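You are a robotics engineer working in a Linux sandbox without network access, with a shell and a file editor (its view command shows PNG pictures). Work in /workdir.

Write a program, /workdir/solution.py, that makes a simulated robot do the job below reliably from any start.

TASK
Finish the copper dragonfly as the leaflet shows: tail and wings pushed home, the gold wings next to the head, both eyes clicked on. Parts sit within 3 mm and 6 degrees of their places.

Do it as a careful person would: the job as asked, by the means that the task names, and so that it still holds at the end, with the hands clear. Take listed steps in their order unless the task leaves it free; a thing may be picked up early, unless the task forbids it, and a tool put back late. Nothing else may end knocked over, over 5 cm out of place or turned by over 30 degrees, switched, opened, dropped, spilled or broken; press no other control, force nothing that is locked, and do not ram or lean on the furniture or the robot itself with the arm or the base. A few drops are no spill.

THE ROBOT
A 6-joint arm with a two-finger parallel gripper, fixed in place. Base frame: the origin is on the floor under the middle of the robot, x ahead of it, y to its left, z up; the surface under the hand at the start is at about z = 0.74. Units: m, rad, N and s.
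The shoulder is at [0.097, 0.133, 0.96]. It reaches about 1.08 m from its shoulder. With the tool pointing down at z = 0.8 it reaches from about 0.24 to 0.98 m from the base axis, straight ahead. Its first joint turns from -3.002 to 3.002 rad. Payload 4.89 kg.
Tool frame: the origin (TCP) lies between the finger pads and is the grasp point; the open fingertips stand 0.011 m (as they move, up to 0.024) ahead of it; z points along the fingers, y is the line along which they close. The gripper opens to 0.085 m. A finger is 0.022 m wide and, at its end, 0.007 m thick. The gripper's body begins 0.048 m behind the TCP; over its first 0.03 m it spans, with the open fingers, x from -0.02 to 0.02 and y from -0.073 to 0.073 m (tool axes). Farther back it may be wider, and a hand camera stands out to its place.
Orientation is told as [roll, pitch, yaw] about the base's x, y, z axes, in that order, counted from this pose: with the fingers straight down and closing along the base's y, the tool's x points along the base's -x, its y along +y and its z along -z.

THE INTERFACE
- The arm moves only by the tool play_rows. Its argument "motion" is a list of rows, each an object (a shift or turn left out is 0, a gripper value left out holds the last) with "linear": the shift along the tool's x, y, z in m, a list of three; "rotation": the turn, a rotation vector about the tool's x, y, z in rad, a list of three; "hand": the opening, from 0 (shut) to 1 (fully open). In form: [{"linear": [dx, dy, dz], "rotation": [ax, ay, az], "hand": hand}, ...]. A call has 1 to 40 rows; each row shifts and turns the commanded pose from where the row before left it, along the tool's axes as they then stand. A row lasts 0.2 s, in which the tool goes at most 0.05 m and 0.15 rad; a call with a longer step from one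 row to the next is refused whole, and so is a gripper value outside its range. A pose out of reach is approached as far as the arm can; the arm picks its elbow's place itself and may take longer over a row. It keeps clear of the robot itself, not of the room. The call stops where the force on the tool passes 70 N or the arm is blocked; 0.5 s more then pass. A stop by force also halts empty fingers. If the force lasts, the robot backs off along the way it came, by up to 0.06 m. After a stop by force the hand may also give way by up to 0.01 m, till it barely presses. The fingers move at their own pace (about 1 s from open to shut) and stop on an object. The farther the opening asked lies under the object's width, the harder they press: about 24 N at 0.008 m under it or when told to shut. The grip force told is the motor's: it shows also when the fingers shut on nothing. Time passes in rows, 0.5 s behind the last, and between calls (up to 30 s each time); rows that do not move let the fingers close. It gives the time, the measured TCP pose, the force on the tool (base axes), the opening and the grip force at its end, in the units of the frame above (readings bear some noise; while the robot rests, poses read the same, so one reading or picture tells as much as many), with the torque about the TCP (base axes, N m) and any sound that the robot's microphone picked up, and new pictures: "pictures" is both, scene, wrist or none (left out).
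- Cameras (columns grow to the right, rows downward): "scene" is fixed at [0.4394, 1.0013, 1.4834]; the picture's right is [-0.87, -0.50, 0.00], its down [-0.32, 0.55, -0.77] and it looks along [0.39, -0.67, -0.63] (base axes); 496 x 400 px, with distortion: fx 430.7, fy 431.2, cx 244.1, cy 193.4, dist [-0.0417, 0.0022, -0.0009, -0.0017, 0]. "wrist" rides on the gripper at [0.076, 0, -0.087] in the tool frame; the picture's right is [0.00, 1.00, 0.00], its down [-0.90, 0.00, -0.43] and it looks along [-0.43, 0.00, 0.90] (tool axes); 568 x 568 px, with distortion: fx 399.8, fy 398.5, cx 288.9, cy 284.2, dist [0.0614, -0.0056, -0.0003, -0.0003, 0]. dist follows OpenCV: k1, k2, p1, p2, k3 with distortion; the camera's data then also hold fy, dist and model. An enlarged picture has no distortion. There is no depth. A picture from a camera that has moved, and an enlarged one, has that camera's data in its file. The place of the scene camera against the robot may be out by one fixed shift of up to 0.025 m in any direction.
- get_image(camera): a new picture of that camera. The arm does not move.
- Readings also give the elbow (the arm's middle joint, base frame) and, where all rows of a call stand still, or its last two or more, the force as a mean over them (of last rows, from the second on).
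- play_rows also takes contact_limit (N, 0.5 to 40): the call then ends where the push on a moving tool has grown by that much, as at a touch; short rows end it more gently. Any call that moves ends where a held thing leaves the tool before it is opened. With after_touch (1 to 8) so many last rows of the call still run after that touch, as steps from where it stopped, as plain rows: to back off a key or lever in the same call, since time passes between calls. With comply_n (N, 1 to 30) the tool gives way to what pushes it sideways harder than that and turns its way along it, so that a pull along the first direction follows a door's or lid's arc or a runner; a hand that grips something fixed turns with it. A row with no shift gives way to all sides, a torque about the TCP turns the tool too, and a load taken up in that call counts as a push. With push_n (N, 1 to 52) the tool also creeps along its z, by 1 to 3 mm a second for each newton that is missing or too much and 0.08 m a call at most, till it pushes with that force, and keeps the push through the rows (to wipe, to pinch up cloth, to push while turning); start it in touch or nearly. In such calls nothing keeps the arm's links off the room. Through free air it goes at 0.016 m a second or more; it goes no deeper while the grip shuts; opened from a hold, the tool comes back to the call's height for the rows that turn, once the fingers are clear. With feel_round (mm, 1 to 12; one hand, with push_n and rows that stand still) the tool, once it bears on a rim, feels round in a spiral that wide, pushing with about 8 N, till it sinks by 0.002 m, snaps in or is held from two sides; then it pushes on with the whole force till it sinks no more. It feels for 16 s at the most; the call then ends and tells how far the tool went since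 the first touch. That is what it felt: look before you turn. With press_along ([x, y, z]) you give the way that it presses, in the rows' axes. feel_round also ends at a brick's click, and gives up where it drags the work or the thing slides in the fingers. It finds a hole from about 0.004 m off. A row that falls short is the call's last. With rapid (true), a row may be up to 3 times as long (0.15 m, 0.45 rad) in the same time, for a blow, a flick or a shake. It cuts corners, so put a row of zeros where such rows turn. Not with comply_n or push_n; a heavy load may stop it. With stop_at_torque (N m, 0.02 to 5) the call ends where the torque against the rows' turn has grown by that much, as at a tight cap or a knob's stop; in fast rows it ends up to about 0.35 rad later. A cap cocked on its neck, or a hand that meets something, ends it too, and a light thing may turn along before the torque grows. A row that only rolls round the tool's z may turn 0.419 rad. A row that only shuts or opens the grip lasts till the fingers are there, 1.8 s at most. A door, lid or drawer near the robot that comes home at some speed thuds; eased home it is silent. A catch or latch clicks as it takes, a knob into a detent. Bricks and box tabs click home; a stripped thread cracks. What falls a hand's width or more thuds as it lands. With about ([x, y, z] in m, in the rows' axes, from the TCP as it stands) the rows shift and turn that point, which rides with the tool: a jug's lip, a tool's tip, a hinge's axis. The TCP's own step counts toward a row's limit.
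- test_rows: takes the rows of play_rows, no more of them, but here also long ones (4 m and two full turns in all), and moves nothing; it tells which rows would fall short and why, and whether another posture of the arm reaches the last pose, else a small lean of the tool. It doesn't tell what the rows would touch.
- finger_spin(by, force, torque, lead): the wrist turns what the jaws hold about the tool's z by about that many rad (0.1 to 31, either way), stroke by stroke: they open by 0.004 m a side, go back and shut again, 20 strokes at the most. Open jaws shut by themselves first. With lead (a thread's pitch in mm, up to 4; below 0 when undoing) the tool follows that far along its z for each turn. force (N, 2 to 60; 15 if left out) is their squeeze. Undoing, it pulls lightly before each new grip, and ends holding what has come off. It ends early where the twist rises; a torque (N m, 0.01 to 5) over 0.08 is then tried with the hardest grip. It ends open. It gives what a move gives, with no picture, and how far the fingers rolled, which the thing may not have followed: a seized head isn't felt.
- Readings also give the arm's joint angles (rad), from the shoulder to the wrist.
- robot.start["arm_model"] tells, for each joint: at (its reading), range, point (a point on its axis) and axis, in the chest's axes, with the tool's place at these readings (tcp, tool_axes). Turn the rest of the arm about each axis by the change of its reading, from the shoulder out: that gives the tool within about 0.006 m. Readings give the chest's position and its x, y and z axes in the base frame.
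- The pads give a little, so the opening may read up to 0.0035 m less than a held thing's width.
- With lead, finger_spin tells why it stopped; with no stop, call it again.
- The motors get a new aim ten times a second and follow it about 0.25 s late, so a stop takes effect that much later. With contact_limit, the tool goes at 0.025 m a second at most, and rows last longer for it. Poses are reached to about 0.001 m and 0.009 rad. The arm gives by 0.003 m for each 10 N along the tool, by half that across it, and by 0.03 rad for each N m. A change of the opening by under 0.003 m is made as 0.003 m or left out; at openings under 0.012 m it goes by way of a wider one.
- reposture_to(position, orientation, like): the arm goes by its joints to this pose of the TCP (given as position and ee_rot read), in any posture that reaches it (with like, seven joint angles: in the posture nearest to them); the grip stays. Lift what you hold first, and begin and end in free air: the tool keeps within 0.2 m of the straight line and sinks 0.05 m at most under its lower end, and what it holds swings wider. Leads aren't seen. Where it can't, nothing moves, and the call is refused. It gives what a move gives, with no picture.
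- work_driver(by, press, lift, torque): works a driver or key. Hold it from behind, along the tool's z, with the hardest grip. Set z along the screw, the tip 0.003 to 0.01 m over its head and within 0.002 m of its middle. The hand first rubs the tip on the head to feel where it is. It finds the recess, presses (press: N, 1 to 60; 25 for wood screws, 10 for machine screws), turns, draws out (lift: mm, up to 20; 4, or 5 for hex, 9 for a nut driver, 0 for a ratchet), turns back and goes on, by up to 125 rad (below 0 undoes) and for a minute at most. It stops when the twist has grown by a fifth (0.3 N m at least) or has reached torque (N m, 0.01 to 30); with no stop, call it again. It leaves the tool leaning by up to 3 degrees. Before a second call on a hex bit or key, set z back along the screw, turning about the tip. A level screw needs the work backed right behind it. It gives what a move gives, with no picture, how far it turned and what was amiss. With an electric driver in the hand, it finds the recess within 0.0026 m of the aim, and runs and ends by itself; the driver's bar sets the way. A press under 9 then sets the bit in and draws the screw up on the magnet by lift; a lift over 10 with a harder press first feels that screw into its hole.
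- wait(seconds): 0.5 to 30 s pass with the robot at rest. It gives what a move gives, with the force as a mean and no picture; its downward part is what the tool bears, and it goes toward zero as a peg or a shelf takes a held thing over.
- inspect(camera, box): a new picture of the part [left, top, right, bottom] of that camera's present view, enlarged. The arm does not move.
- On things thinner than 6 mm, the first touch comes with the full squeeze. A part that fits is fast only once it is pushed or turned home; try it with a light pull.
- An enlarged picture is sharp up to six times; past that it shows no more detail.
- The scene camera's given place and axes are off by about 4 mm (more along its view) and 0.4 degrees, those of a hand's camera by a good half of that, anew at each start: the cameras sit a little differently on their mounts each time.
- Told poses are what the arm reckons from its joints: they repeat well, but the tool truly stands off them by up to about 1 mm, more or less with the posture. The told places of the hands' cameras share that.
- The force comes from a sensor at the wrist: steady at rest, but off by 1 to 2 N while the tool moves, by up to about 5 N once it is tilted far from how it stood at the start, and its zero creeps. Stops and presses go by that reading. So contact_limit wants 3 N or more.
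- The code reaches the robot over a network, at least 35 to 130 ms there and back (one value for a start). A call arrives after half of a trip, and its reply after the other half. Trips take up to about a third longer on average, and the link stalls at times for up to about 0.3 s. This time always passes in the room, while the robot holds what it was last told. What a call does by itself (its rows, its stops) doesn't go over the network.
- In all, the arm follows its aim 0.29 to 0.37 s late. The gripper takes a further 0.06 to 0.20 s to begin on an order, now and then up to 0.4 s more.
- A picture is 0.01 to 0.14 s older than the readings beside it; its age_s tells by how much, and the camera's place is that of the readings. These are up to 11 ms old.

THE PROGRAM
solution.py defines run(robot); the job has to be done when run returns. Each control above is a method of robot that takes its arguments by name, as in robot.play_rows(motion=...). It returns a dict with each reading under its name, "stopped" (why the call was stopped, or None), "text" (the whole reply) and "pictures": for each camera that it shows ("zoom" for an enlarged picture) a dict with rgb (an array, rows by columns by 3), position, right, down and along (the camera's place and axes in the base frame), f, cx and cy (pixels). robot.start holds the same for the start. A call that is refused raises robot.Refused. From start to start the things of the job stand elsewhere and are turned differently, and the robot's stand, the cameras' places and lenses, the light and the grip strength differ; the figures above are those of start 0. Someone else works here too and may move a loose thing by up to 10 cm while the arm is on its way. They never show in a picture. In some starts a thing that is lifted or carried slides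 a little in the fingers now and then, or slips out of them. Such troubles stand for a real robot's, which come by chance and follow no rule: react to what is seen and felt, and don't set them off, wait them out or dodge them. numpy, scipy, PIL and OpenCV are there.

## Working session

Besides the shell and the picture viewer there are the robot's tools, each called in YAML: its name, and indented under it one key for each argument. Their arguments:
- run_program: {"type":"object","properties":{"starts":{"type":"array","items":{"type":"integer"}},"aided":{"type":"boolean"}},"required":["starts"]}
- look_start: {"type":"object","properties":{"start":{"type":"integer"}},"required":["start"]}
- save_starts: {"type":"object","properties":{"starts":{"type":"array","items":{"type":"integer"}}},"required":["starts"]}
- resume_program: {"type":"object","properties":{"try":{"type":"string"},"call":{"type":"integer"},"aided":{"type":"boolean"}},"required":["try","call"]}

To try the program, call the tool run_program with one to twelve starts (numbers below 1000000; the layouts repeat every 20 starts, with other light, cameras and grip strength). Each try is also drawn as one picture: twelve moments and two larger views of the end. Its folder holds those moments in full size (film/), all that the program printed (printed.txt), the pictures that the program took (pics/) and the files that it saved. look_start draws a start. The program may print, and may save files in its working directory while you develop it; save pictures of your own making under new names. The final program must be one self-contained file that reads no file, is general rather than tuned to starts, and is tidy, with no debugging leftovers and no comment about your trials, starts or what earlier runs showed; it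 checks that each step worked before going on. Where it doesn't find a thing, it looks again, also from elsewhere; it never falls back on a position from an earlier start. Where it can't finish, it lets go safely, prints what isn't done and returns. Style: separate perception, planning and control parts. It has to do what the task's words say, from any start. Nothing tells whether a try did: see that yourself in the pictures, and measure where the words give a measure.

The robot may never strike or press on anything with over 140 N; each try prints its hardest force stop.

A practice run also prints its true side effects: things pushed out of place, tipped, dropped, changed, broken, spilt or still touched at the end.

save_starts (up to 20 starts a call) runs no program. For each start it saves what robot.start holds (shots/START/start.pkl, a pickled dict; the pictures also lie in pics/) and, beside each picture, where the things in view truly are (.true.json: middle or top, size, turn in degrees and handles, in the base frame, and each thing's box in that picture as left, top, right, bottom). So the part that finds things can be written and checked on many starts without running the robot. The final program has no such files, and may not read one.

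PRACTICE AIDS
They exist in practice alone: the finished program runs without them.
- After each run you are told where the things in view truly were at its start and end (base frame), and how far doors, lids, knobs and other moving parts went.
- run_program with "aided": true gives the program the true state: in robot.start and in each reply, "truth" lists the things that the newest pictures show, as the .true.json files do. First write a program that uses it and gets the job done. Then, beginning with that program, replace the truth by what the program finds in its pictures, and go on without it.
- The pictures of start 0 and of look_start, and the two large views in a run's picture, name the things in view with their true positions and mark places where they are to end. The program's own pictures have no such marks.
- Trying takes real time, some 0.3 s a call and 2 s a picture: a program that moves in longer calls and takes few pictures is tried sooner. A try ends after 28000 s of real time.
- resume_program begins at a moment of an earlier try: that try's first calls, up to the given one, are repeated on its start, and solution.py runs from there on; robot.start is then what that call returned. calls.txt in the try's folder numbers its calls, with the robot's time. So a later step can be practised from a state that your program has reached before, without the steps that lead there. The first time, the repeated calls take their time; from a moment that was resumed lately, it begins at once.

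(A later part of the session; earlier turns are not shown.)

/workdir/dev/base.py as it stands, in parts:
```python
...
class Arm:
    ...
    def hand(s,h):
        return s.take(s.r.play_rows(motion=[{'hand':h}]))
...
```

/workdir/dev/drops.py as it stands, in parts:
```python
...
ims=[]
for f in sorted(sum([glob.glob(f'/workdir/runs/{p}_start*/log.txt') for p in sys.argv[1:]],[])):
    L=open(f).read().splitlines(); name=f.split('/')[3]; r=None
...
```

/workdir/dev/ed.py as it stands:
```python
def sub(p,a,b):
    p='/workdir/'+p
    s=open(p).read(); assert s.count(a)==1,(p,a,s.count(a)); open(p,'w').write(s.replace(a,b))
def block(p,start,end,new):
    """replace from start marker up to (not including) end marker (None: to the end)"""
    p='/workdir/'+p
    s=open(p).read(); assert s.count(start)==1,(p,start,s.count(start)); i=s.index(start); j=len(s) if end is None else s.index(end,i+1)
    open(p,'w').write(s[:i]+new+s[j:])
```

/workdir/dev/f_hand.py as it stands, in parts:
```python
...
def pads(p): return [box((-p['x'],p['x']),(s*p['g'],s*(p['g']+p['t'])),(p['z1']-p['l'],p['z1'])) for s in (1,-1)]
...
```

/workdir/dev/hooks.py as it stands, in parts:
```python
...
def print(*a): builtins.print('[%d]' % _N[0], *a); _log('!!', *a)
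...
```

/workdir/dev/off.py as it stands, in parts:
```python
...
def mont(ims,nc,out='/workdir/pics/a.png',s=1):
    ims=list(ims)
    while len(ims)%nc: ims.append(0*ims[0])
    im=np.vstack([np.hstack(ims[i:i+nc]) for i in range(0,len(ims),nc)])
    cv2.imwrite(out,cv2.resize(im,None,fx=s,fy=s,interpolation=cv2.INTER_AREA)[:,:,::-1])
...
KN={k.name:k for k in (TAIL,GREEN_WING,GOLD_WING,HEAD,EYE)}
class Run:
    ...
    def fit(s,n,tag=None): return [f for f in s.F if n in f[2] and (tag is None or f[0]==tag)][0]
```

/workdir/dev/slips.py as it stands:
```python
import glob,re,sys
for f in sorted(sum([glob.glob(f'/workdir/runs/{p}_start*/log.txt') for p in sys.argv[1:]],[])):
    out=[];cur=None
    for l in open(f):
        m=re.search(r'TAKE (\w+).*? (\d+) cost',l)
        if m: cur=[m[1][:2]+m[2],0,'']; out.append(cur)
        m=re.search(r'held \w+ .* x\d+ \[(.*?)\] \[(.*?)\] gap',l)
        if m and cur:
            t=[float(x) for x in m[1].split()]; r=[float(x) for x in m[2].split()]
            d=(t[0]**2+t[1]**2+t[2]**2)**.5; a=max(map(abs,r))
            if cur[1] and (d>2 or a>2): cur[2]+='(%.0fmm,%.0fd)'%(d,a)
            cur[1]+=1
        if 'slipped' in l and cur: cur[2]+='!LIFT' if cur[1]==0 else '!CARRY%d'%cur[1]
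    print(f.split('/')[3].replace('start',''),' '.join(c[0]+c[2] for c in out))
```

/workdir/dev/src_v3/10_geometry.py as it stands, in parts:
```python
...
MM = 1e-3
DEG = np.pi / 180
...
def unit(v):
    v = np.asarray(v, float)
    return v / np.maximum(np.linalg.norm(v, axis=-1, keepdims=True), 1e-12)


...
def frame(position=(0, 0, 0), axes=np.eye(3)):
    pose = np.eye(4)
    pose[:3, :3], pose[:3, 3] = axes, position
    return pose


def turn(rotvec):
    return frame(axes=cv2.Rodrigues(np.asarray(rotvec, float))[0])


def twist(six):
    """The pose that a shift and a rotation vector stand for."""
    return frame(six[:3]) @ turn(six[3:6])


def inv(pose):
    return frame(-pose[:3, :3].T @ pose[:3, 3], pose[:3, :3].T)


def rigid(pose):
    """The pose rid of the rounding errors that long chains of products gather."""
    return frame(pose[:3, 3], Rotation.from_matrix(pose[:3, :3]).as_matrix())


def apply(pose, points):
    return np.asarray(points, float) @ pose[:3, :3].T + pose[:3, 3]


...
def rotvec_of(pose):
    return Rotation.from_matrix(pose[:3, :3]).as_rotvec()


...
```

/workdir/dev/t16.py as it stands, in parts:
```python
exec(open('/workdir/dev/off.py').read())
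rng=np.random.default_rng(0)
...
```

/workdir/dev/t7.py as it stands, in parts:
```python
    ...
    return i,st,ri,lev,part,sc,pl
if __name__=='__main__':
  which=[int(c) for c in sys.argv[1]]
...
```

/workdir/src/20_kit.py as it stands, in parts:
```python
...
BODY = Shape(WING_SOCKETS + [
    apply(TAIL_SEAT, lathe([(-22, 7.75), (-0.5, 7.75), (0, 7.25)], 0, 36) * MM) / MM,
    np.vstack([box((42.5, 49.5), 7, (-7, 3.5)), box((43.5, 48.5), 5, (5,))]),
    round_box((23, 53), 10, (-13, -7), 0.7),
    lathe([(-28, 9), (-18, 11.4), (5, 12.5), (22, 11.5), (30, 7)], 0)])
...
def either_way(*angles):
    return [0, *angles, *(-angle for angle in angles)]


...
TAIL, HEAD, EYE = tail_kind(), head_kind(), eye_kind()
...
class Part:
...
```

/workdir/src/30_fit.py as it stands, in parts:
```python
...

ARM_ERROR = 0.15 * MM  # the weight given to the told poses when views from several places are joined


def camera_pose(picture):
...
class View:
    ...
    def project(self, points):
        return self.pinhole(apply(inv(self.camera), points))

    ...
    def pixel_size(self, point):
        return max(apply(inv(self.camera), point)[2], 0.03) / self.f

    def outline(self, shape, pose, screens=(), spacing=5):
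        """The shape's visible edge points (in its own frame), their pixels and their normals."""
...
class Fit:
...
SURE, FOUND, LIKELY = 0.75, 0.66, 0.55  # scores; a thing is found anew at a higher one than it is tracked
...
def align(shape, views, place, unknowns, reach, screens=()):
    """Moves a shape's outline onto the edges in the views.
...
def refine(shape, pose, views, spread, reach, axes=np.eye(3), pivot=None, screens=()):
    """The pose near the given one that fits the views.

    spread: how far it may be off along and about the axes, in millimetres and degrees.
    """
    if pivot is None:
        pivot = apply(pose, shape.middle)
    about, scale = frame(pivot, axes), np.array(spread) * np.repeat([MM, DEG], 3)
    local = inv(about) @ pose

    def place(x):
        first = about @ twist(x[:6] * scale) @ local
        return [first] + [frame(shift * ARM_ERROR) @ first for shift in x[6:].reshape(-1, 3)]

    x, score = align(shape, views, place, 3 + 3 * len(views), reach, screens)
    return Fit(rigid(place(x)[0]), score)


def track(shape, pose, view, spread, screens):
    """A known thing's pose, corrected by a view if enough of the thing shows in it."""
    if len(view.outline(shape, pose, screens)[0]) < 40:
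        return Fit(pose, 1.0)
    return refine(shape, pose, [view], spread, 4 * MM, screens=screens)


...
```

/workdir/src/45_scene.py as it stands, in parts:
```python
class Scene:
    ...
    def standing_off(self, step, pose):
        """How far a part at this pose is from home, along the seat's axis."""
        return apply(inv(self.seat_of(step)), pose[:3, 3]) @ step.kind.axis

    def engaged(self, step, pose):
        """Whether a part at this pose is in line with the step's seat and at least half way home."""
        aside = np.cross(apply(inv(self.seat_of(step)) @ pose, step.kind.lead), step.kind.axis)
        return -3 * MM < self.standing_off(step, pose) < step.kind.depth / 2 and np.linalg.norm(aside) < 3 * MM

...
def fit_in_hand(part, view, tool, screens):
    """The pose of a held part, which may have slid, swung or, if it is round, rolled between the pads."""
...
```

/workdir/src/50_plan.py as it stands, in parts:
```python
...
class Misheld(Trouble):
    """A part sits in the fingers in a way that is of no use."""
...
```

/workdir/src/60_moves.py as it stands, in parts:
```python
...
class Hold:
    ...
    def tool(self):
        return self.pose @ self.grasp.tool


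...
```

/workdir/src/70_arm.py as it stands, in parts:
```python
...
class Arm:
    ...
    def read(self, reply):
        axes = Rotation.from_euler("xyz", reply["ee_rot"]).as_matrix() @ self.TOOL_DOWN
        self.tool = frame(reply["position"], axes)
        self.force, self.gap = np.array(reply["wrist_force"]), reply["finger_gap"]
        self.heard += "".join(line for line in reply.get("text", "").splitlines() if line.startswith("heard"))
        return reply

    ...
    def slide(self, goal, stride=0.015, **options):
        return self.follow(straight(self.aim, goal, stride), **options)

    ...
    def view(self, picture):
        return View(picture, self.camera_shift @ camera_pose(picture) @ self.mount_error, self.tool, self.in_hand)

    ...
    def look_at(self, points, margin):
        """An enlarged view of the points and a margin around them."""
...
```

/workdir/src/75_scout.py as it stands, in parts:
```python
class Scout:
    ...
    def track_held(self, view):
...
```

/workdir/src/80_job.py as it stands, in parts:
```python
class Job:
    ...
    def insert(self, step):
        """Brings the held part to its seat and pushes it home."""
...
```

```bash
cd /workdir; cp -r src dev/src_v4; python dev/slips.py 026; awk -F'[][]' '$2>=245 && $2<=278' runs/026_start31/log.txt | cut -c1-150; echo; awk -F'[][]' '$2>=315 && $2<=336' runs/026_start33/log.txt | cut -c1-150; echo;  awk -F'[][]' '$2>=240 && $2<=261' runs/026_start38/log.txt | cut -c1-150; echo; awk -F'[][]' '$2>=215 && $2<=236' runs/026_start39/log.txt | cut -c1-150
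```

```text
026_30 ta0 gr0 gr8 go0 go5 he21 ey4 ey0
026_31 he13 ta0 gr0 gr0 go0 go1 he21 ey4(1mm,4d) ey0 ey22 ey0
026_33 he0 ta0 gr0 gr0(2mm,4d) go0 go5 he21(1mm,8d) ey4 ey3(3mm,24d)
026_34 he38 ta0 gr0 gr5 go0 go0 he21 ey4 ey0
026_35 he55 he41 ta0 gr1 gr0 go8 go0(2mm,0d)(2mm,0d) he21 ey3 ey1
026_36 ta0 gr0 gr0 go0 go9 he21 ey0 ey0 ey3
026_37 ta0 gr14 gr0 go14 go1 he43 ey0 ey0 ey1
026_38 ta0 gr2 gr3 go2 go0 he23 ey0(3mm,18d) ey1
026_39 he1 ta0 gr3 gr9 go3 go2 he14 he12 ey3 ey3
026_41 he35 he42 ta0 gr0 gr0 go0 go0 he21 ey0 ey0
026_52 he0 ta0 gr0 gr0 go0 go5 he21 ey3 ey3
026_55 he55 he31 ta0 gr1 gr0 go8 go0 he37 ey3 ey3
[246]   body None s=0.96 n=[312] x1 [ 0.6 -0.4  0.3] [-0.  0.  0.]
[246]   fitted head True s=0.91 n=[260] x1 [0.1 0.  0.2] [-0.1  0.2  0.1]
[246] TAKE eye 4 cost 1.9 
[248]   part eye  s=0.89 n=[83] x1 [-0.4  0.4 -0.1] [-0.   0.2  0.1]
[252]   part eye  s=0.83 n=[132] x1 [0.  0.1 0.3] [ 0.1  0.3 -0.3]
[259]   held True s=0.89 n=[71] x1 [ 1.7  0.4 -1. ] [ 0.   0.4 -0.1] gap 16.3
[261]   body None s=0.96 n=[372] x1 [-0.3  0.2 -0.3] [ 0. -0. -0.]
[261]   fitted head True s=0.84 n=[238] x1 [0.  0.1 0.2] [-0.2  0.   0.1]
[262]   held True s=0.89 n=[71] x1 [ 0.8 -0.3 -0.7] [ 0.1  0.1 -0.1] gap 16.3
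[266]   held True s=0.95 n=[38] x1 [-0.  -0.2 -0.2] [0.  0.4 0. ] gap 16.3
[266]   body None s=0.92 n=[373] x1 [ 0.1 -0.1 -0. ] [-0.  0. -0.]
[271]   held True s=0.86 n=[71] x1 [0.8 0.3 0.1] [ 0.  -4.3 -0. ] gap 16.3
[271] PUSH left eye True [0.7 0.4 2.5] F [-0.1 -0.5  2.4]  41.0 stopped in row 18
[272]     stop:  ['heard: thud']
[275]   body None s=0.96 n=[290] x1 [-0.  -0.1  0.4] [-0.  -0.   0.1]
[275]   fitted head True s=0.88 n=[202] x1 [-0.1 -0.   0.2] [-0.1 -0.2 -0.2]
[275]   fitted left eye False s=0.11 n=[71] x3 [ 0.2  0.2 -0.1] [-0.   0.3  0.3]
[277]   body None s=0.96 n=[326] x1 [ 0.2  0.4 -0.2] [-0.  -0.   0.1]
[277]   fitted left eye False s=0.14 n=[66] x3 [ 0.2  0.2 -0.1] [-0.   0.3  0.3]
[277] !! Looking again, as the left eye is not on its seat.

[316]   held True s=1.00 n=[38] x1 [ 0.9 -0.2 -0.8] [-0.   0.8  0. ] gap 16.8
[316]   body None s=0.97 n=[334] x1 [ 0.2 -0.3 -0.1] [ 0. -0.  0.]
[322]   held True s=0.88 n=[75] x74 [2.2 0.3 2.2] [  1.6 -23.9   8. ] gap 16.8
[322] PUSH right eye True [-1.9  0.8  1.7] F [ 0.9 -1.1  2.7]  29.4 stopped in row 19
[326]   body None s=0.95 n=[291] x1 [-0.1 -0.   0.1] [ 0.  0. -0.]
[326]   fitted tail True s=0.96 n=[96] x1 [ 0.2  0.  -0. ] [-0.   1.5  0.1]
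[326]   fitted left green wing True s=0.83 n=[101] x1 [0. 0. 0.] [-0.2  0.7 -0.2]
[326]   fitted right green wing True s=0.93 n=[137] x1 [ 0.1  0.1 -0. ] [-0.   1.   0.4]
[326]   fitted left gold wing True s=0.93 n=[100] x1 [ 0.2  0.  -0. ] [ 0.2  0.7 -0.1]
[326]   fitted right gold wing True s=0.91 n=[98] x1 [ 0.2 -0.  -0. ] [-0.1  0.7  0.1]
[328]   body None s=0.92 n=[280] x1 [ 0.3  0.  -0. ] [ 0.  -0.  -0.1]
[328]   fitted head True s=0.86 n=[147] x1 [0.  0.  0.2] [-0.1 -0.2 -0.2]
[328]   fitted left eye True s=1.00 n=[45] x1 [0. 0. 0.] [0.  0.1 0. ]
[328]   fitted right eye True s=0.96 n=[70] x1 [0.1 0.1 1.4] [-0.2  0.2  0. ]
[332]     stop: stopped in row 28: the force on the tool changed b ['heard: snap']
[333] !! press  heard: snap
[335]   body None s=0.97 n=[283] x1 [-0.4 -0.  -0. ] [0. 0. 0.]
[335]   fitted tail False s=0.00 n=[5] x7 [ 0.2  0.  -0. ] [-0.   1.5  0.1]
[335]   fitted left green wing True s=0.81 n=[100] x1 [0. 0. 0.] [-0.1  0.7 -0.3]
[335]   fitted right green wing True s=0.93 n=[140] x1 [ 0.1  0.1 -0. ] [-0.   1.2  0.4]
[335]   fitted left gold wing True s=0.94 n=[98] x1 [0.2 0.  0. ] [ 0.2  0.7 -0. ]
[335]   fitted right gold wing True s=0.92 n=[97] x1 [ 0.1 -0.  -0. ] [-0.1  0.8  0.1]

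[243]   held True s=0.83 n=[36] x1 [ 0.5 -0.1 -0.3] [ 0.  -0.6 -0. ] gap 16.7
[243]   body None s=0.96 n=[320] x1 [ 0.  0. -0.] [ 0. -0. -0.]
[249]   held True s=0.84 n=[70] x23 [ 3.1  0.2 -0.4] [  0.3 -18.3  -0.2] gap 16.3
[249] PUSH left eye True [ 1.5  0.4 -1. ] F [-0.1  0.2  3.1]  38.1 stopped in row 22
[253]   body None s=0.93 n=[295] x1 [ 0.2  0.1 -0. ] [ 0. -0.  0.]
[253]   fitted head True s=0.85 n=[203] x1 [-0.1  0.   0.2] [-0.  -0.2 -0.1]
[253]   fitted left eye True s=0.80 n=[70] x1 [-0.2  0.   1.5] [-0.1 -0.4  0. ]
[257]     stop: stopped in row 30: the force on the tool changed b ['heard: snap']
[258] !! press  heard: snap
[260]   body None s=0.97 n=[290] x1 [-0.3 -0.2  0.2] [ 0. -0.  0.]
[260]   fitted head True s=0.84 n=[213] x1 [-0.1  0.   0.3] [-0.  -0.3  0.1]
[260]   fitted left eye True s=0.93 n=[45] x1 [-0.  0.  0.] [ 0.  -0.1  0. ]
[260] TAKE eye 1 cost 0.5 

[217]   body None s=0.94 n=[305] x1 [-0.3  0.2  0. ] [ 0.  0. -0.]
[217]   fitted tail True s=0.89 n=[89] x1 [ 0.5  0.  -0. ] [-0.   1.3  0.4]
[217]   fitted left green wing True s=0.84 n=[98] x1 [ 0.1 -0.  -0. ] [-0.1  2.2  0.2]
[217]   fitted right green wing True s=0.97 n=[80] x1 [-0.   0.1 -0. ] [-0.   3.1  0. ]
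[217]   fitted left gold wing True s=0.97 n=[86] x1 [ 0.1 -0.  -0. ] [ 0.1  1.1 -0. ]
[217]   fitted right gold wing True s=0.88 n=[78] x1 [ 0.8  0.  -0. ] [0.1 0.6 0.1]
[217] TAKE head 14 cost 9.1 
[219]   part head  s=0.96 n=[345] x1 [0.  0.2 0.5] [0.3 0.4 0. ]
[223]   part head  s=0.88 n=[353] x1 [-0.3 -0.5  0.4] [ 0.  -0.1 -0. ]
[231]   held True s=0.94 n=[250] x1 [ 0.2  0.3 -0.7] [ 0.1  0.  -0. ] gap 23.2
[233]   body None s=0.95 n=[428] x1 [0.2 0.2 0.2] [0.  0.  0.1]
[234]   held True s=0.92 n=[248] x1 [-0.1 -1.1  1.2] [0.1 0.1 0.1] gap 23.2
[234] !! Looking again, as the head can't be fitted as it sits in the fingers.
```

```bash
cd /workdir && cat > dev/t17.py <<'EOF'
exec(open('/workdir/dev/off.py').read())
import re
def carries(prefixes):
    for d in sorted(sum([glob.glob(f'runs/{p}_start*') for p in prefixes],[])):
        R=Run(d[5:]); cur=None; out=[]
        for l in open(d+'/log.txt'):
            n=int(l[1:l.index(']')])
            if 'TAKE' in l: cur=[]; out.append((l.split('TAKE')[1].split('cost')[0].strip(),cur))
            elif ' held ' in l and cur is not None: cur.append(n)
            elif 'PUSH' in l or 'stop:' in l:
                if cur and cur[-1]==n: cur.pop()
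                cur=None if cur else cur
        for tag,ns in out:
            if ns: yield d[5:],R,tag,ns
if __name__=='__main__':
  S={}
  for name,R,tag,ns in carries(sys.argv[1:]):
    k=KN[R.V[ns[0]][4][0]]; p0=R.V[ns[0]][4][1]; row=[]
    for n in (ns[0],ns[-1]):
        p=inv(R.V[n][1])@R.fit(n,'th')[4]; c=k.lead if k.racked else k.shape.middle
        d=apply(p,c)-apply(p0,c); ray=unit(apply(p0,c)-(0.076,0,-.087))
        row+=[d@ray/MM,d[1]/MM,d@np.cross(Y,ray)/MM,rotvec_of(p@inv(p0))[1]/DEG]
    S.setdefault(k.name,[]).append((row,name,tag))
  for k,v in S.items():
    a=np.array([r[0] for r in v]); print(k,len(a),'(ray,y,up,swing) first|last\n  med',np.median(a,0),'\n  mad',1.48*np.median(abs(a-np.median(a,0)),0))
    for r in sorted(v,key=lambda r:-abs(r[0][4]))[:3]+sorted(v,key=lambda r:-abs(r[0][6]))[:3]: print('     ',np.round(r[0],1),r[1],r[2])
EOF
python dev/t17.py 025 026
```

```text
Traceback (most recent call last):
  File "/workdir/dev/t17.py", line 20, in <module>
    p=inv(R.V[n][1])@R.fit(n,'th')[4]; c=k.lead if k.racked else k.shape.middle
          ~~~^^^
KeyError: 66
```

```bash
cd /workdir && sed -i "s/elif ' held ' in l and/elif '   held ' in l and/" dev/t17.py && python dev/t17.py 025 026
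```

```text
head 41 (ray,y,up,swing) first|last
  med [ 0.18  0.03  0.03  0.02  0.12 -0.04  0.01  0.01] 
  mad [0.26 0.31 0.2  0.12 0.31 0.22 0.25 0.22]
      [-0.3 -0.   0.4  0.1 -0.8  0.   0.4  0.2] 025_start32 head 0
      [ 0.6  0.  -0.2 -0.1  0.7 -0.2 -0.3 -0. ] 026_start35 head 55
      [ 0.5 -0.3 -0.  -0.   0.6 -0.1  0.1 -0.3] 025_start21 head 21
      [ 0.3  0.2 -0.1 -0.1  0.6 -0.1 -0.8 -0.3] 026_start41 head 42
      [-0.2  0.2 -0.   0.   0.3 -0.7 -0.8  0. ] 025_start28 head 21
      [ 0.3  0.5 -0.1  0.   0.5  0.4 -0.7  0.1] 026_start37 head 43
eye 54 (ray,y,up,swing) first|last
  med [ 0.86 -0.04 -0.18  0.39  1.15 -0.05 -0.1   0.58] 
  mad [0.76 0.3  0.25 0.54 0.81 0.24 0.33 0.63]
      [ 2.3  0.2 -0.1  0.9  3.9  0.1  0.4  2.4] 026_start33 eye 3
      [ 0.6  0.4 -0.3  0.2  3.8  0.3 -0.3  8.7] 025_start29 eye 0
      [ 2.   0.4 -0.1  0.4  3.3 -0.1  0.2  0.9] 026_start31 eye 4
      [ 1.4  0.1 -0.   0.7  3.   0.3  1.3  2.4] 025_start20 eye 4
      [ 2.  -0.3 -0.8  0.5  2.  -0.3 -0.8  0.5] 025_start27 eye 3
      [ 0.7  0.3  0.1  0.1  0.7  0.3  0.7 -0.2] 026_start31 eye 0
tail 24 (ray,y,up,swing) first|last
  med [-0.25  0.29 -0.04  0.06 -0.14  0.02 -0.12  0.01] 
  mad [0.28 0.33 0.16 0.14 0.45 0.58 0.32 0.27]
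      [-0.2 -0.2 -0.5  0.1 -4.1 -0.2 -0.5  6.5] 025_start32 tail 1
      [ 1.8 -0.3 -0.3  4.3  1.8 -0.3 -0.3  4.3] 025_start27 tail 0
      [-0.3 -0.1 -0.2  0.2  1.4 -0.1 -0.4 -0.6] 025_start27 tail 24
      [-0.   0.3 -0.6  0.1  1.1  0.3 -0.6 -0.4] 026_start37 tail 0
      [-0.2 -0.2 -0.5  0.1 -4.1 -0.2 -0.5  6.5] 025_start32 tail 1
      [-0.2  0.1  0.   0.1 -0.4  0.1  0.5 -0. ] 026_start39 tail 0
green wing 48 (ray,y,up,swing) first|last
  med [ 0.12 -0.04 -0.14  0.09  0.18 -0.13 -0.11  0.08] 
  mad [0.52 0.36 0.29 0.26 0.79 0.26 0.45 0.35]
      [ 9.  -0.3  1.6  0.6  9.2 -0.2  1.5  0.7] 025_start20 green wing 1
      [ 3.1  0.3  0.2 -1.   3.5  0.2 -0.1 -0.9] 026_start37 green wing 0
      [ 0.   0.2 -0.3  0.3 -3.3 -0.4 -0.8  4.4] 026_start33 green wing 0
      [ 9.  -0.3  1.6  0.6  9.2 -0.2  1.5  0.7] 025_start20 green wing 1
      [-0.1  0.3 -0.5  0.1 -1.5 -0.1 -1.1  4.8] 025_start32 green wing 1
      [ 0.3 -0.4 -0.1 -0.1 -1.5 -0.4 -1.1 -4.8] 025_start27 green wing 8
gold wing 46 (ray,y,up,swing) first|last
  med [ 0.22 -0.13 -0.05 -0.    0.46 -0.01 -0.11  0.1 ] 
  mad [0.4  0.31 0.22 0.2  0.64 0.28 0.46 0.3 ]
      [ 0.4 -0.3 -0.4  0.   4.5 -0.3 -0.2 -2.1] 026_start31 gold wing 1
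      [ 0.9 -0.1  0.  -0.3  2.9  0.  -0.6 -0.8] 025_start22 gold wing 0
      [ 2.3  0.2 -0.1 -0.5  2.   0.2 -0.1 -0.5] 026_start37 gold wing 14
      [ 0.1  0.5  0.  -0.  -1.7 -0.  -2.  -6.8] 025_start25 gold wing 8
      [-2.  -0.1 -1.5  8.  -1.5 -0.  -1.6  7.8] 025_start27 gold wing 0
      [-0.2 -0.2 -0.5  0.3  2.   0.  -1.3 -0.2] 026_start33 gold wing 0
```

```bash
cd /workdir && cat > dev/t18.py <<'EOF'
__name__='x'
exec(open('/workdir/dev/t17.py').read())
ims=[]
def crop(v,pose,text):
    c=v.project(apply(pose,EYE.shape.middle)); r=14*MM/v.pixel_size(pose[:3,3]); s=190/r
    M=np.array([[s,0,190-s*c[0]],[0,s,190-s*c[1]]]); im=cv2.warpAffine((255*(v.rgb/255)**0.6).astype(np.uint8),M,(380,380),flags=cv2.INTER_CUBIC)
    _,px,n=v.outline(EYE.shape,pose,spacing=8)
    for q in px: cv2.circle(im,tuple(np.round((M@[*q,1])*16).astype(int)),18,(255,0,0),-1,cv2.LINE_AA,4)
    cv2.putText(im,text,(5,20),0,0.6,(255,0,255),2); return im
seen=set()
for name,R,tag,ns in carries(['025','026']):
    if tag.startswith('eye') and (tag not in seen or name=='026_start33'):
        seen.add(tag); v=R.view(ns[0]); p=v.tool@v.held.pose
        ray=unit(apply(p,EYE.shape.middle)-v.camera[:3,3]); A=np.c_[np.cross(v.tool[:3,1],ray),v.tool[:3,1],ray]
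        f=refine(EYE.shape,p,[v],(1,1,.001,.001,.001,.001),2*MM,A)
        ims.append(crop(v,f.pose,name[-2:]+tag))
mont(ims[:12],4)
EOF
python dev/t18.py
```

```text
Traceback (most recent call last):
  File "/workdir/dev/t18.py", line 2, in <module>
    exec(open('/workdir/dev/t17.py').read())
    ~~~~^^^^^^^^^^^^^^^^^^^^^^^^^^^^^^^^^^^^
  File "<string>", line 1, in <module>
  File "<string>", line 2, in <module>
  File "/workdir/src/20_kit.py", line 269, in <module>
    @dataclass(eq=False)
     ~~~~~~~~~^^^^^^^^^^
AttributeError: 'NoneType' object has no attribute '__dict__'. Did you mean: '__dir__'?
```

View /workdir/pics/a.png

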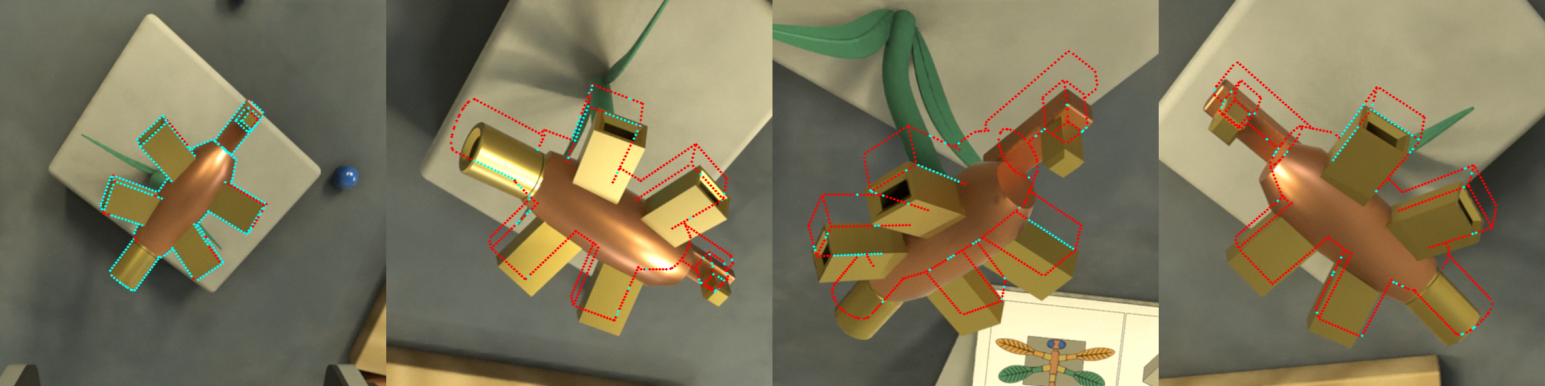

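```bash
cd /workdir && sed -i "s/^if __name__=='__main__':/if sys.argv[0].endswith('t17.py'):/" dev/t17.py && sed -i "1d" dev/t18.py && python dev/t18.py
```

```text
(no output)
```

View /workdir/pics/a.png

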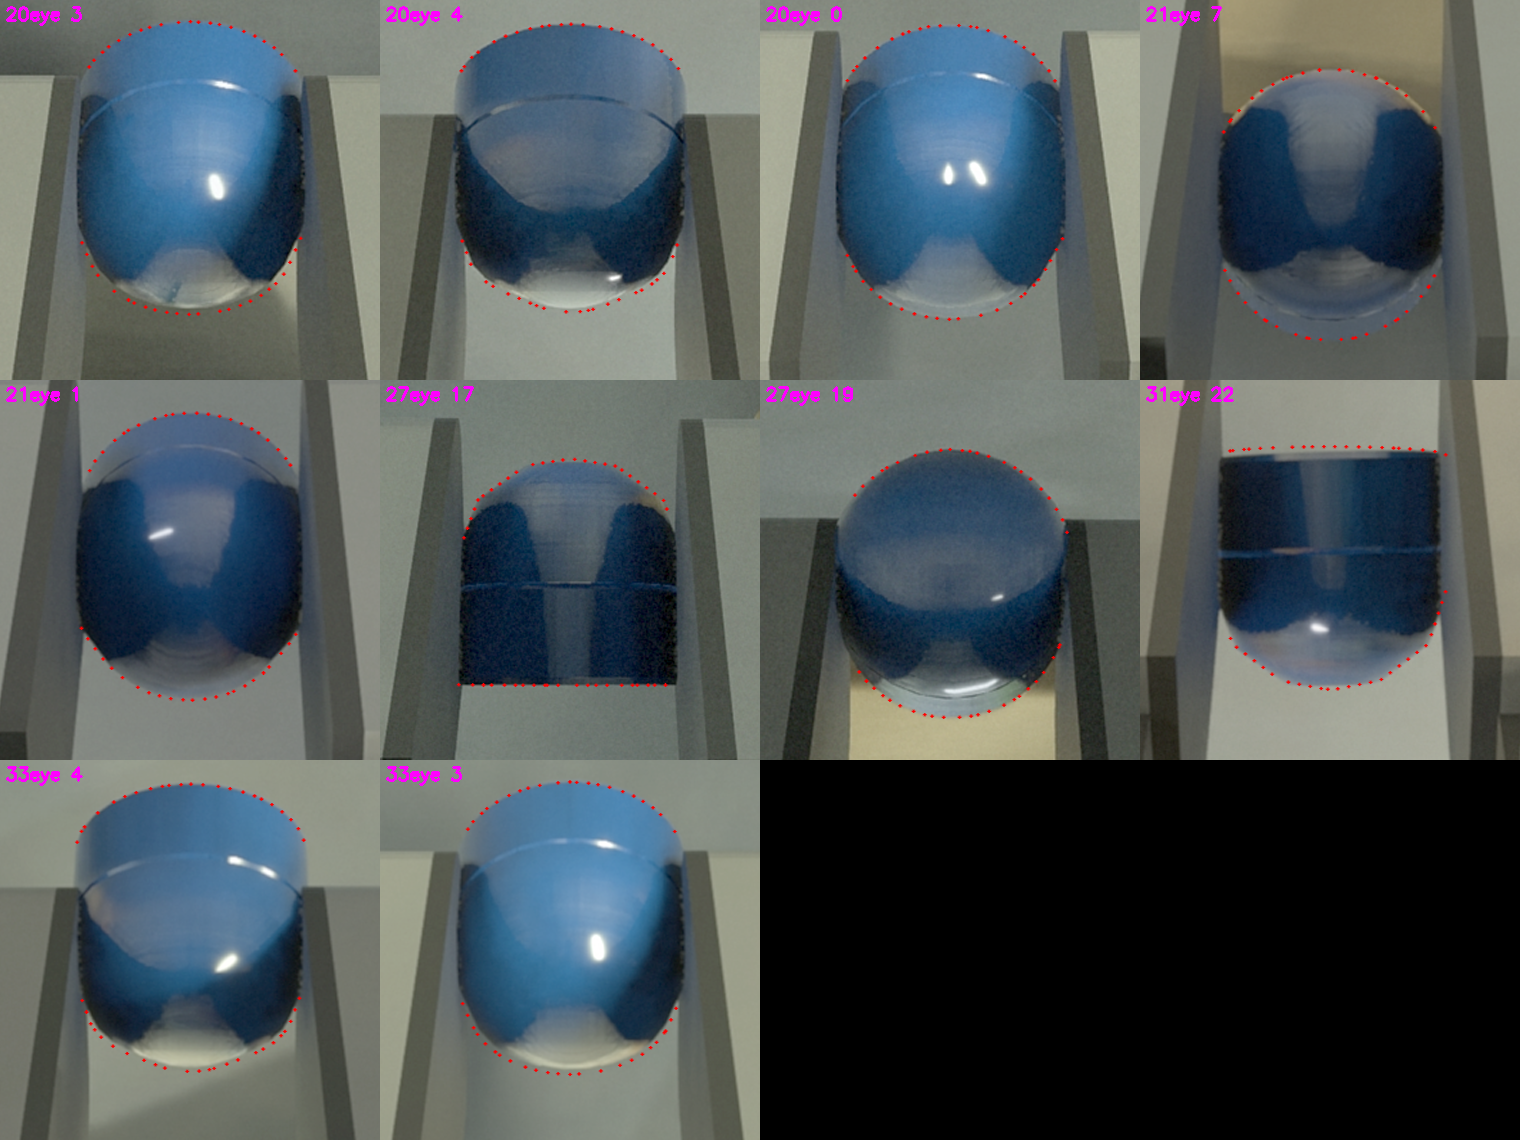

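```bash
cd /workdir && for p in "025_start20 green wing 1 " "026_start31 gold wing 1 " "025_start22 gold wing 0 " "026_start37 green wing 0 " "026_start35 gold wing 0 "; do r=${p%% *}; t=${p#* }; echo $r; sed -n "/TAKE $t/,/PUSH.*True/p" runs/$r/log.txt | grep -v " body " | cut -c1-120; done; grep -c "PUSH.*False" runs/02[56]*/log.txt | grep -v ":0"
```

```text
025_start20
[154] TAKE green wing 1 cost 0.9 
[155]     miss [-0.3 -0.2  0.4] [-0.5 -0.4 -0.2]
[155]     miss [-0.3 -0.2  0.4] [-0.5 -0.4 -0.2]
[156]   part green wing  s=0.87 n=[316] x1 [-0.1  0.   0.1] [0.3 0.1 0. ]
[160]   part green wing  s=0.87 n=[207] x1 [-0.4 -0.  -0. ] [ 0.1 -0.1  0.1]
[163]     miss [-0.8  1.8  0.4] [-0.1 -0.  -0.3]
[166]   held True s=0.95 n=[244] x4 [ 0.3 -0.1 -9.4] [-0.8  0.6  0.3] gap 12.1
[169]   held True s=0.91 n=[238] x1 [ 0.4  0.  -0.1] [ 0.1 -0.1 -0. ] gap 12.1
[173]   held True s=0.90 n=[164] x1 [-0.3 -0.  -0. ] [ 0.   0.1 -0.1] gap 12.1
[178] PUSH right green wing True [0.  0.2 0.3] F [ 0.7 -0.  -0.3]  35.2 stopped in row 29
026_start31
[193] TAKE gold wing 1 cost 2.4 
[195]   part gold wing  s=0.95 n=[318] x1 [ 0.1 -0.3 -0.1] [ 0. -0.  0.]
[199]   part gold wing  s=0.90 n=[278] x1 [-0.  -0.1  0.7] [ 0.1  0.5 -0. ]
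[204]   held True s=0.78 n=[232] x1 [ 0.5 -0.3 -0.3] [ 0.1  0.  -0. ] gap 12.0
[207]   held True s=0.79 n=[226] x1 [ 0.2 -0.  -0.2] [ 0.1  0.4 -0.1] gap 12.0
[211]   held True s=0.79 n=[136] x76 [-0.1  0.  -0.2] [ 0.  -0.1  0.1] gap 12.0
[213] PUSH right gold wing True [ 0.2  0.1 -0.4] F [ 1.6 -0.1  0.5]  40.7 stopped in row 29
025_start22
[162] TAKE gold wing 0 cost 1.9 
[164]   part gold wing  s=0.95 n=[299] x1 [ 0.  -0.1 -0.1] [ 0. -0. -0.]
[168]   part gold wing  s=0.88 n=[293] x1 [-0.1 -0.1  0.1] [ 0.2 -0.1  0.1]
[173]   held True s=0.90 n=[273] x1 [ 0.3  0.  -0.8] [-0.  -0.3  0.3] gap 12.0
[176]   held True s=0.87 n=[273] x1 [ 1.   0.1 -1.8] [ 0.  -0.5 -0.1] gap 12.0
[180]   held True s=0.88 n=[179] x1 [ 0.4 -0.1  0.4] [-0. -0.  0.] gap 12.0
[186]   held True s=0.91 n=[248] x1 [-1.4  0.3  1.8] [ 0.1  0.5 -0. ] gap 12.0
[186] PUSH left gold wing False [17.   0.1  1.1] F [ 1.8  0.  -2.9]  30.9 stopped in row 11
[189]   held True s=0.85 n=[171] x1 [-0.3 -0.2 -0. ] [ 0.  -0.1 -0.1] gap 12.0
[192] PUSH left gold wing True [0.5 0.1 0.1] F [ 1.3 -0.3 -2.6]  30.9 stopped in row 28
026_start37
[113] TAKE green wing 0 cost 1.2 
[115]   part green wing  s=0.87 n=[280] x1 [ 0.3 -0.2 -0.4] [-0.1  0.4 -0.3]
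[119]   part green wing  s=0.84 n=[229] x1 [-0.7 -1.  -0.6] [-0.4  0.7 -0.2]
[127]   held True s=0.83 n=[263] x1 [ 1.   0.3 -2.6] [-0.1 -1.  -0.1] gap 12.1
[130]   held True s=0.90 n=[261] x1 [ 0.6  0.  -0.5] [-0.1  0.1 -0. ] gap 12.1
[134]   held True s=0.86 n=[179] x1 [-0.1 -0.1  0.2] [-0.   0.  -0.1] gap 12.1
[139] PUSH right green wing True [ 0.6 -0.1 -0.3] F [ 1.6 -0.4 -0.2]  31.8 stopped in row 29
026_start35
[206] TAKE gold wing 0 cost 0.7 
[208]   part gold wing  s=0.97 n=[350] x1 [-0.  -0.1  0.3] [ 0.3 -0.2  0. ]
[211]     miss [0.8 0.2 2. ] [-0. -0.  0.]
[212]   part gold wing  s=0.90 n=[298] x1 [0.3 0.  0.4] [-0.1 -0.   0. ]
[220]   held True s=0.89 n=[285] x1 [0.2 0.  0.2] [-0.1  0.4  0.2] gap 12.1
[223]   held True s=0.90 n=[285] x1 [-0.1 -0.2  0.1] [-0.  -0.1 -0.1] gap 12.1
[227]   held True s=0.90 n=[178] x1 [ 1.4  0.3 -1.6] [ 0.  -0.1 -0. ] gap 12.1
[233]   held True s=0.89 n=[253] x1 [-1.5 -0.2  1.5] [0.  0.2 0.1] gap 12.1
[233] PUSH right gold wing False [15.8  0.5  0.2] F [ 0.7 -0.2 -1.6]  32.8 stopped in row 11
[236]   held True s=0.87 n=[178] x1 [-0.3 -0.1  0.2] [ 0.   0.1 -0. ] gap 12.1
[241]   held True s=0.89 n=[257] x1 [-0.4 -0.1  0.6] [-0.   0.2 -0. ] gap 12.1
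[241] PUSH right gold wing False [15.9 -0.4  1.7] F [ 0.2  0.1 -0.9]  32.3 stopped in row 12
[244]   held True s=0.87 n=[178] x1 [ 0.6  0.1 -0.5] [-0.  -0.1  0. ] gap 12.1
[249] PUSH right gold wing True [ 0.1 -0.  -0.3] F [ 3.  -0.1  1.5]  32.7 stopped in row 28
runs/025_start22/log.txt:1
runs/026_start33/log.txt:2
runs/026_start35/log.txt:2
```

```bash
cd /workdir && grep -B7 -A4 "PUSH.*False" runs/026_start33/log.txt | grep -v " body " | cut -c1-120; python - <<'EOF'
exec(open('dev/ed.py').read())
block('src/45_scene.py','def fit_in_hand(',None,'''def fit_in_hand(part, view, drift, screens):
    """The pose of a held part, which may have slid along `drift`, swung or, if it is round, rolled between the pads."""
    tool = view.tool
    shape, pivot, pose = part.kind.close_up or part.kind.shape, apply(tool, (0, 0, 0.018)), tool @ part.pose
    axes = (tool @ turn(Y * np.arctan2(drift @ tool[:3, 0], drift @ tool[:3, 2])))[:3, :3]

    def attempt(start, spread):
        return refine(shape, start, [view], spread, 3 * MM, axes, pivot, screens)

    best = unmoved = attempt(pose, (0.2, 1, 2, 0.5, 0.5 if part.kind.snaps else 3, 1))
    rolls = [0] if part.kind.racked else either_way(8)
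    changes = itertools.product(either_way(*range(5, 61, 5)), rolls, either_way(4))
    for swung, rolled, slid in sorted(changes, key=np.linalg.norm):
        if best.score > SURE:
            break
        rotvec = (axes[:, 1] * swung + pose[:3, 2] * rolled) * DEG
        fit = attempt(frame(pivot + axes[:, 2] * slid * MM) @ turn(rotvec) @ frame(-pivot) @ pose, (1, 1, 2, 2, 3, 2))
        if fit.score > max(best.score, unmoved.score + 0.1 + 0.004 * abs(swung)):
            best = fit
    if best is not unmoved:
        best = attempt(best.pose, (1, 1, 2, 2, 3, 2))
    return Fit(inv(tool) @ best.pose, best.score)
''')
block('src/75_scout.py','    def track_held(',None,'''    def track_held(self, view, drift):
        arm = self.arm
        bare = copy.copy(view)
        bare.hand = view.hand[:1]
        fit = fit_in_hand(arm.held, bare, drift, [(BODY, self.scene.body)])
        if fit.score > 0.45:
            arm.held.pose = rigid(fit.pose)
            view.hand = bare.hand + [(arm.held.kind.shape, arm.tool @ fit.pose)]
        return fit.score > 0.45

    def look_in_hand(self, *others, drift=Z):
        """Measures the held part, which has most likely moved along `drift`; the view takes in the other points too."""
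        arm = self.arm
        view = arm.look_at(np.vstack([apply(arm.tool @ arm.held.pose, arm.held.kind.skin), *others]), 0.018)
        if not self.track_held(view, drift):
            raise Misheld(f"the {arm.held.kind.name} is not to be made out in the fingers")
        return view
''')
block('src/80_job.py','''        way = scene.standing_off(step''','''    def insert(''','''        goal = frame(-axis * (scene.standing_off(step, arm.tool @ arm.held.pose) + 0.012)) @ arm.aim
        arm.heard = ""
        arm.slide(goal, MM, contact_limit=5 if kind.snaps else 7)
        if abs(scene.standing_off(step, arm.tool @ arm.held.pose)) > self.HOME:
            self.scout.look_in_hand(drift=axis)
        gone_in = "snap" in arm.heard or scene.engaged(step, arm.tool @ arm.held.pose)
        if gone_in and kind.snaps:
            arm.slide(goal, MM, contact_limit=15)
            if "snap" in arm.heard:
                self.snapped.add(step)
        return gone_in

''')
EOF
cat > dev/t19.py <<'EOF'
exec(open('/workdir/dev/t17.py').read())
S={}
for name,R,tag,ns in carries(sys.argv[1:]):
    k=KN[R.V[ns[0]][4][0]]; p0=p=R.V[ns[0]][4][1]; c=k.lead if k.racked else k.shape.middle; sc=[]
    body=[f[4] for f in R.F if f[0] in('tb','fb') and f[2][0]<=ns[-1]][-1]
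    for n in ns:
        f=fit_in_hand(Part(k,p),R.view(n),Z,[(BODY,body)]); p=f.pose; sc.append(f.score-R.fit(n,'th')[5])
    d=apply(p,c)-apply(p0,c); ray=unit(apply(p0,c)-(0.076,0,-.087))
    S.setdefault(k.name,[]).append(([d@ray/MM,d[1]/MM,d@np.cross(Y,ray)/MM,rotvec_of(p@inv(p0))[1]/DEG,np.mean(sc)*100],name,tag))
for k,v in S.items():
    a=np.array([r[0] for r in v]); print(k,len(a),'med',np.median(a,0),'mad',1.48*np.median(abs(a-np.median(a,0)),0))
    for r in sorted(v,key=lambda r:-abs(r[0][0]))[:4]+sorted(v,key=lambda r:r[0][4])[:2]: print('     ',np.round(r[0],1),r[1],r[2])
EOF
OMP_NUM_THREADS=1 python dev/t19.py 025 026
```

```text
[173]   part gold wing  s=0.87 n=[296] x1 [0.7 0.  0.8] [ 0.   0.6 -0. ]
[179]   held True s=0.86 n=[291] x1 [ 0.4 -0.3  0.2] [ 0.1  0.3 -0.2] gap 12.0
[182]   held True s=0.82 n=[285] x1 [ 1.1  0.4 -1.1] [ 0.1 -0.5  0.2] gap 12.0
[186]   held True s=0.80 n=[193] x1 [ 0.5 -0.1 -0.4] [ 0.  -0.1 -0.1] gap 12.0
[192]   held True s=0.83 n=[262] x1 [-0.3  0.1  1. ] [ 0. -0.  0.] gap 12.0
[192] PUSH left gold wing False [16.8  0.2 -0.7] F [-0.1 -0.9 -1. ]  29.6 stopped in row 11
[195]   held True s=0.77 n=[189] x1 [ 0.  -0.2 -0.7] [-0.   0.   0.1] gap 12.0
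[201]   held True s=0.84 n=[270] x1 [-0.1  0.3  0.1] [-0.  -0.   0.1] gap 12.0
[201] PUSH left gold wing False [19.5  0.5  1.5] F [ 1.4  0.1 -0.2]  30.3 stopped in row 9:
[204]   held True s=0.77 n=[190] x1 [ 0.1 -0.4 -0.3] [ 0.  -0.  -0.1] gap 12.0
[207]   held True s=0.81 n=[221] x1 [-0.4  0.3  0.9] [ 0.   0.1 -0.1] gap 12.0
[207] PUSH left gold wing True [ 1.1  0.5 -1. ] F [1.2 0.3 0.1]  30.3 stopped in row 27
head 41 med [ 0.1  -0.04  0.    0.01 -0.  ] mad [0.3  0.23 0.25 0.22 0.34]
      [ 0.6 -0.2 -0.3 -0.  -0.1] 026_start35 head 55
      [ 0.5  0.4 -0.7  0.1  0.5] 026_start37 head 43
      [-0.5  0.   0.4 -0.   0.7] 025_start32 head 0
      [ 0.4 -0.   0.6  0.2 -0.2] 026_start34 head 38
      [-0.4  0.1 -0.2  0.1 -1.4] 026_start33 head 21
      [-0.  -0.1 -0.3 -0.2 -0.8] 026_start55 head 55
eye 54 med [ 0.89 -0.09 -0.09 -0.12 -0.95] mad [0.95 0.22 0.33 0.52 1.86]
      [ 3.1 -0.2  0.8 -1.4  1.6] 025_start23 eye 0
      [ 2.6  0.1  0.3  1.2 -5.1] 026_start33 eye 3
      [ 2.4 -0.1  0.1  1.3 -2.1] 025_start20 eye 3
      [ 2.4  0.3  1.3  0.9 -1.3] 025_start20 eye 4
      [ 0.6  0.   0.2 -0.2 -6.6] 025_start27 eye 0
      [ 0.7 -0.1 -0.2 -0.  -6.2] 025_start27 eye 19
tail 24 med [-0.25  0.01 -0.09  0.04 -0.15] mad [0.46 0.57 0.28 0.3  0.92]
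      [-4.2 -0.2 -0.5  6.5  0.8] 025_start32 tail 1
      [ 1.9 -0.3 -0.3  4.2  0.8] 025_start27 tail 0
      [-0.9 -0.2 -0.2  0.6 -0. ] 025_start25 tail 0
      [-0.8 -0.4 -0.1  0.7 -1.5] 026_start38 tail 0
      [-0.8 -0.4 -0.1  0.7 -1.5] 026_start38 tail 0
      [-0.5  0.1 -0.1  0.4 -1.3] 026_start34 tail 0
green wing 48 med [ 0.01 -0.14 -0.03  0.18 -0.45] mad [0.69 0.26 0.47 0.44 1.08]
      [ 8.1 -0.2  1.6  1.1 -2.7] 025_start20 green wing 1
      [-3.   0.1  0.   4.2 -0.5] 025_start24 green wing 0
      [-1.9 -0.1 -1.1  4.9  0.5] 025_start32 green wing 1
      [-1.8 -0.  -0.5  0.9 -3.6] 026_start35 green wing 1
      [ 0.5  0.4  0.1  0.1 -3.9] 026_start37 green wing 14
      [-0.7 -0.1 -0.4  1.2 -3.6] 026_start31 green wing 0
gold wing 46 med [ 0.15 -0.01  0.01  0.18 -0.12] mad [0.54 0.26 0.31 0.35 0.99]
      [-2.1  0.  -1.5  7.9  1.3] 025_start27 gold wing 0
      [-1.8  0.  -2.1 -7.  -0.5] 025_start25 gold wing 8
      [ 1.8 -0.3  1.1  0.9 -0.6] 026_start30 gold wing 5
      [ 1.3  0.1  0.5  0.9 -0.7] 025_start29 gold wing 5
      [-1.2 -0.3 -0.3  1.1 -2.8] 026_start31 gold wing 1
      [ 1.   0.2  0.  -0.3 -2.8] 026_start38 gold wing 2
```

```bash
cd /workdir && python - <<'EOF'
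exec(open('dev/ed.py').read())
sub('src/30_fit.py','''ARM_ERROR = 0.15 * MM  # the weight given to the told poses when views from several places are joined
''','''ARM_ERROR = 0.15 * MM   # the weight given to the told poses when views from several places are joined
DEPTH_ERROR = 1.5 * MM  # how much nearer or farther than it is a glossy thing may look
''')
block('src/30_fit.py','''    local = inv(about) @ pose
''','''def track(''','''    local, sight = inv(about) @ pose, unit(pivot - views[0].camera[:3, 3])

    def moved(x):
        return about @ twist(x[:6] * scale) @ local

    def place(x):
        common = moved(x)
        return [frame(shift) @ common for shift in (sight * x[6] * DEPTH_ERROR, *x[7:].reshape(-1, 3) * ARM_ERROR)]

    x, score = align(shape, views, place, 4 + 3 * len(views), reach, screens)
    return Fit(rigid(moved(x)), score)


''')
sub('src/45_scene.py','(0.2, 1, 2, 0.5, 0.5 if part.kind.snaps else 3, 1)','(0.2, 1, 1.5, 0.5, 0.5 if part.kind.snaps else 3, 1)')
sub('src/45_scene.py','''        fit = attempt(frame(pivot + axes[:, 2] * slid * MM) @ turn(rotvec) @ frame(-pivot) @ pose, (1, 1, 2, 2, 3, 2))''','''        fit = attempt(frame(pivot + axes[:, 2] * slid * MM) @ turn(rotvec) @ frame(-pivot) @ pose,
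                      (0.3 + abs(swung) / 20, 1, 3, 2, 3, 2))''')
sub('src/45_scene.py','attempt(best.pose, (1, 1, 2, 2, 3, 2))','attempt(best.pose, (0.3, 1, 2, 2, 3, 2))')
EOF
OMP_NUM_THREADS=1 python dev/t19.py 025 026
```

```text
head 41 med [-0.01 -0.04  0.01  0.02  0.  ] mad [0.28 0.22 0.24 0.21 0.16]
      [-1.   0.1 -0.5  0.3 -0.4] 025_start24 head 22
      [-1.  -0.7 -0.8  0.  -0. ] 025_start28 head 21
      [ 0.9 -0.   0.6  0.2 -0.2] 026_start34 head 38
      [-0.8  0.3 -0.4 -0.2 -0.1] 025_start29 head 2
      [-0.2  0.1 -0.2  0.1 -1.7] 026_start33 head 21
      [-0.1  0.4  0.6 -0.3 -1.1] 025_start22 head 28
eye 54 med [ 0.14 -0.05 -0.09  0.01 -0.49] mad [0.41 0.22 0.35 0.14 1.16]
      [ 2.  -0.2 -0.6  0.6 -2.7] 026_start31 eye 22
      [ 1.2  0.1 -0.2 -0.3  0.3] 025_start27 eye 17
      [ 0.9 -0.2  0.7  0.   0. ] 025_start24 eye 0
      [ 0.9  0.4  0.7 -0.  -3.5] 026_start31 eye 0
      [ 0.6 -0.1 -0.2 -0.1 -5.5] 025_start27 eye 19
      [ 0.3 -0.1  0.2  0.  -4.8] 026_start31 eye 4
tail 24 med [-0.14  0.02 -0.08  0.02  0.11] mad [0.52 0.58 0.18 0.27 0.9 ]
      [-5.  -0.2 -0.2  6.6  0.1] 025_start32 tail 1
      [ 1.6 -0.3 -0.2  4.2  0.3] 025_start27 tail 0
      [-0.9  0.4 -0.4  0.1 -0.7] 026_start31 tail 0
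      [-0.8  0.3 -0.3  0.1  0.5] 026_start55 tail 0
      [-0.1  0.6 -0.1 -0.  -1.4] 026_start52 tail 0
      [-0.2  0.1 -0.1  0.1 -1.2] 026_start34 tail 0
green wing 48 med [-0.   -0.14 -0.03  0.1   0.08] mad [0.57 0.27 0.33 0.4  0.99]
      [ 8.1 -0.2  1.7  0.9  1.1] 025_start20 green wing 1
      [-3.2 -0.2 -0.8  5.   2. ] 025_start32 green wing 1
      [-1.9 -0.4 -1.1  4.2  1.3] 026_start33 green wing 0
      [-1.7 -0.  -0.4  0.6 -1.1] 026_start35 green wing 1
      [-0.9 -0.1 -0.5  1.5 -2.4] 026_start31 green wing 0
      [ 0.3 -0.2  0.2 -0.4 -2.1] 026_start41 green wing 0
gold wing 46 med [-0.03 -0.01 -0.01  0.17 -0.11] mad [0.48 0.27 0.27 0.3  0.67]
      [-1.9 -0.  -1.5  7.8 -1.6] 025_start27 gold wing 0
      [-1.3  0.  -2.  -6.9 -0.3] 025_start25 gold wing 8
      [ 1.1  0.2 -0.  -0.3 -1.4] 026_start38 gold wing 2
      [1.  0.2 1.3 0.2 0.6] 025_start23 gold wing 8
      [-1.9 -0.  -1.5  7.8 -1.6] 025_start27 gold wing 0
      [ 1.1  0.2 -0.  -0.3 -1.4] 026_start38 gold wing 2
```

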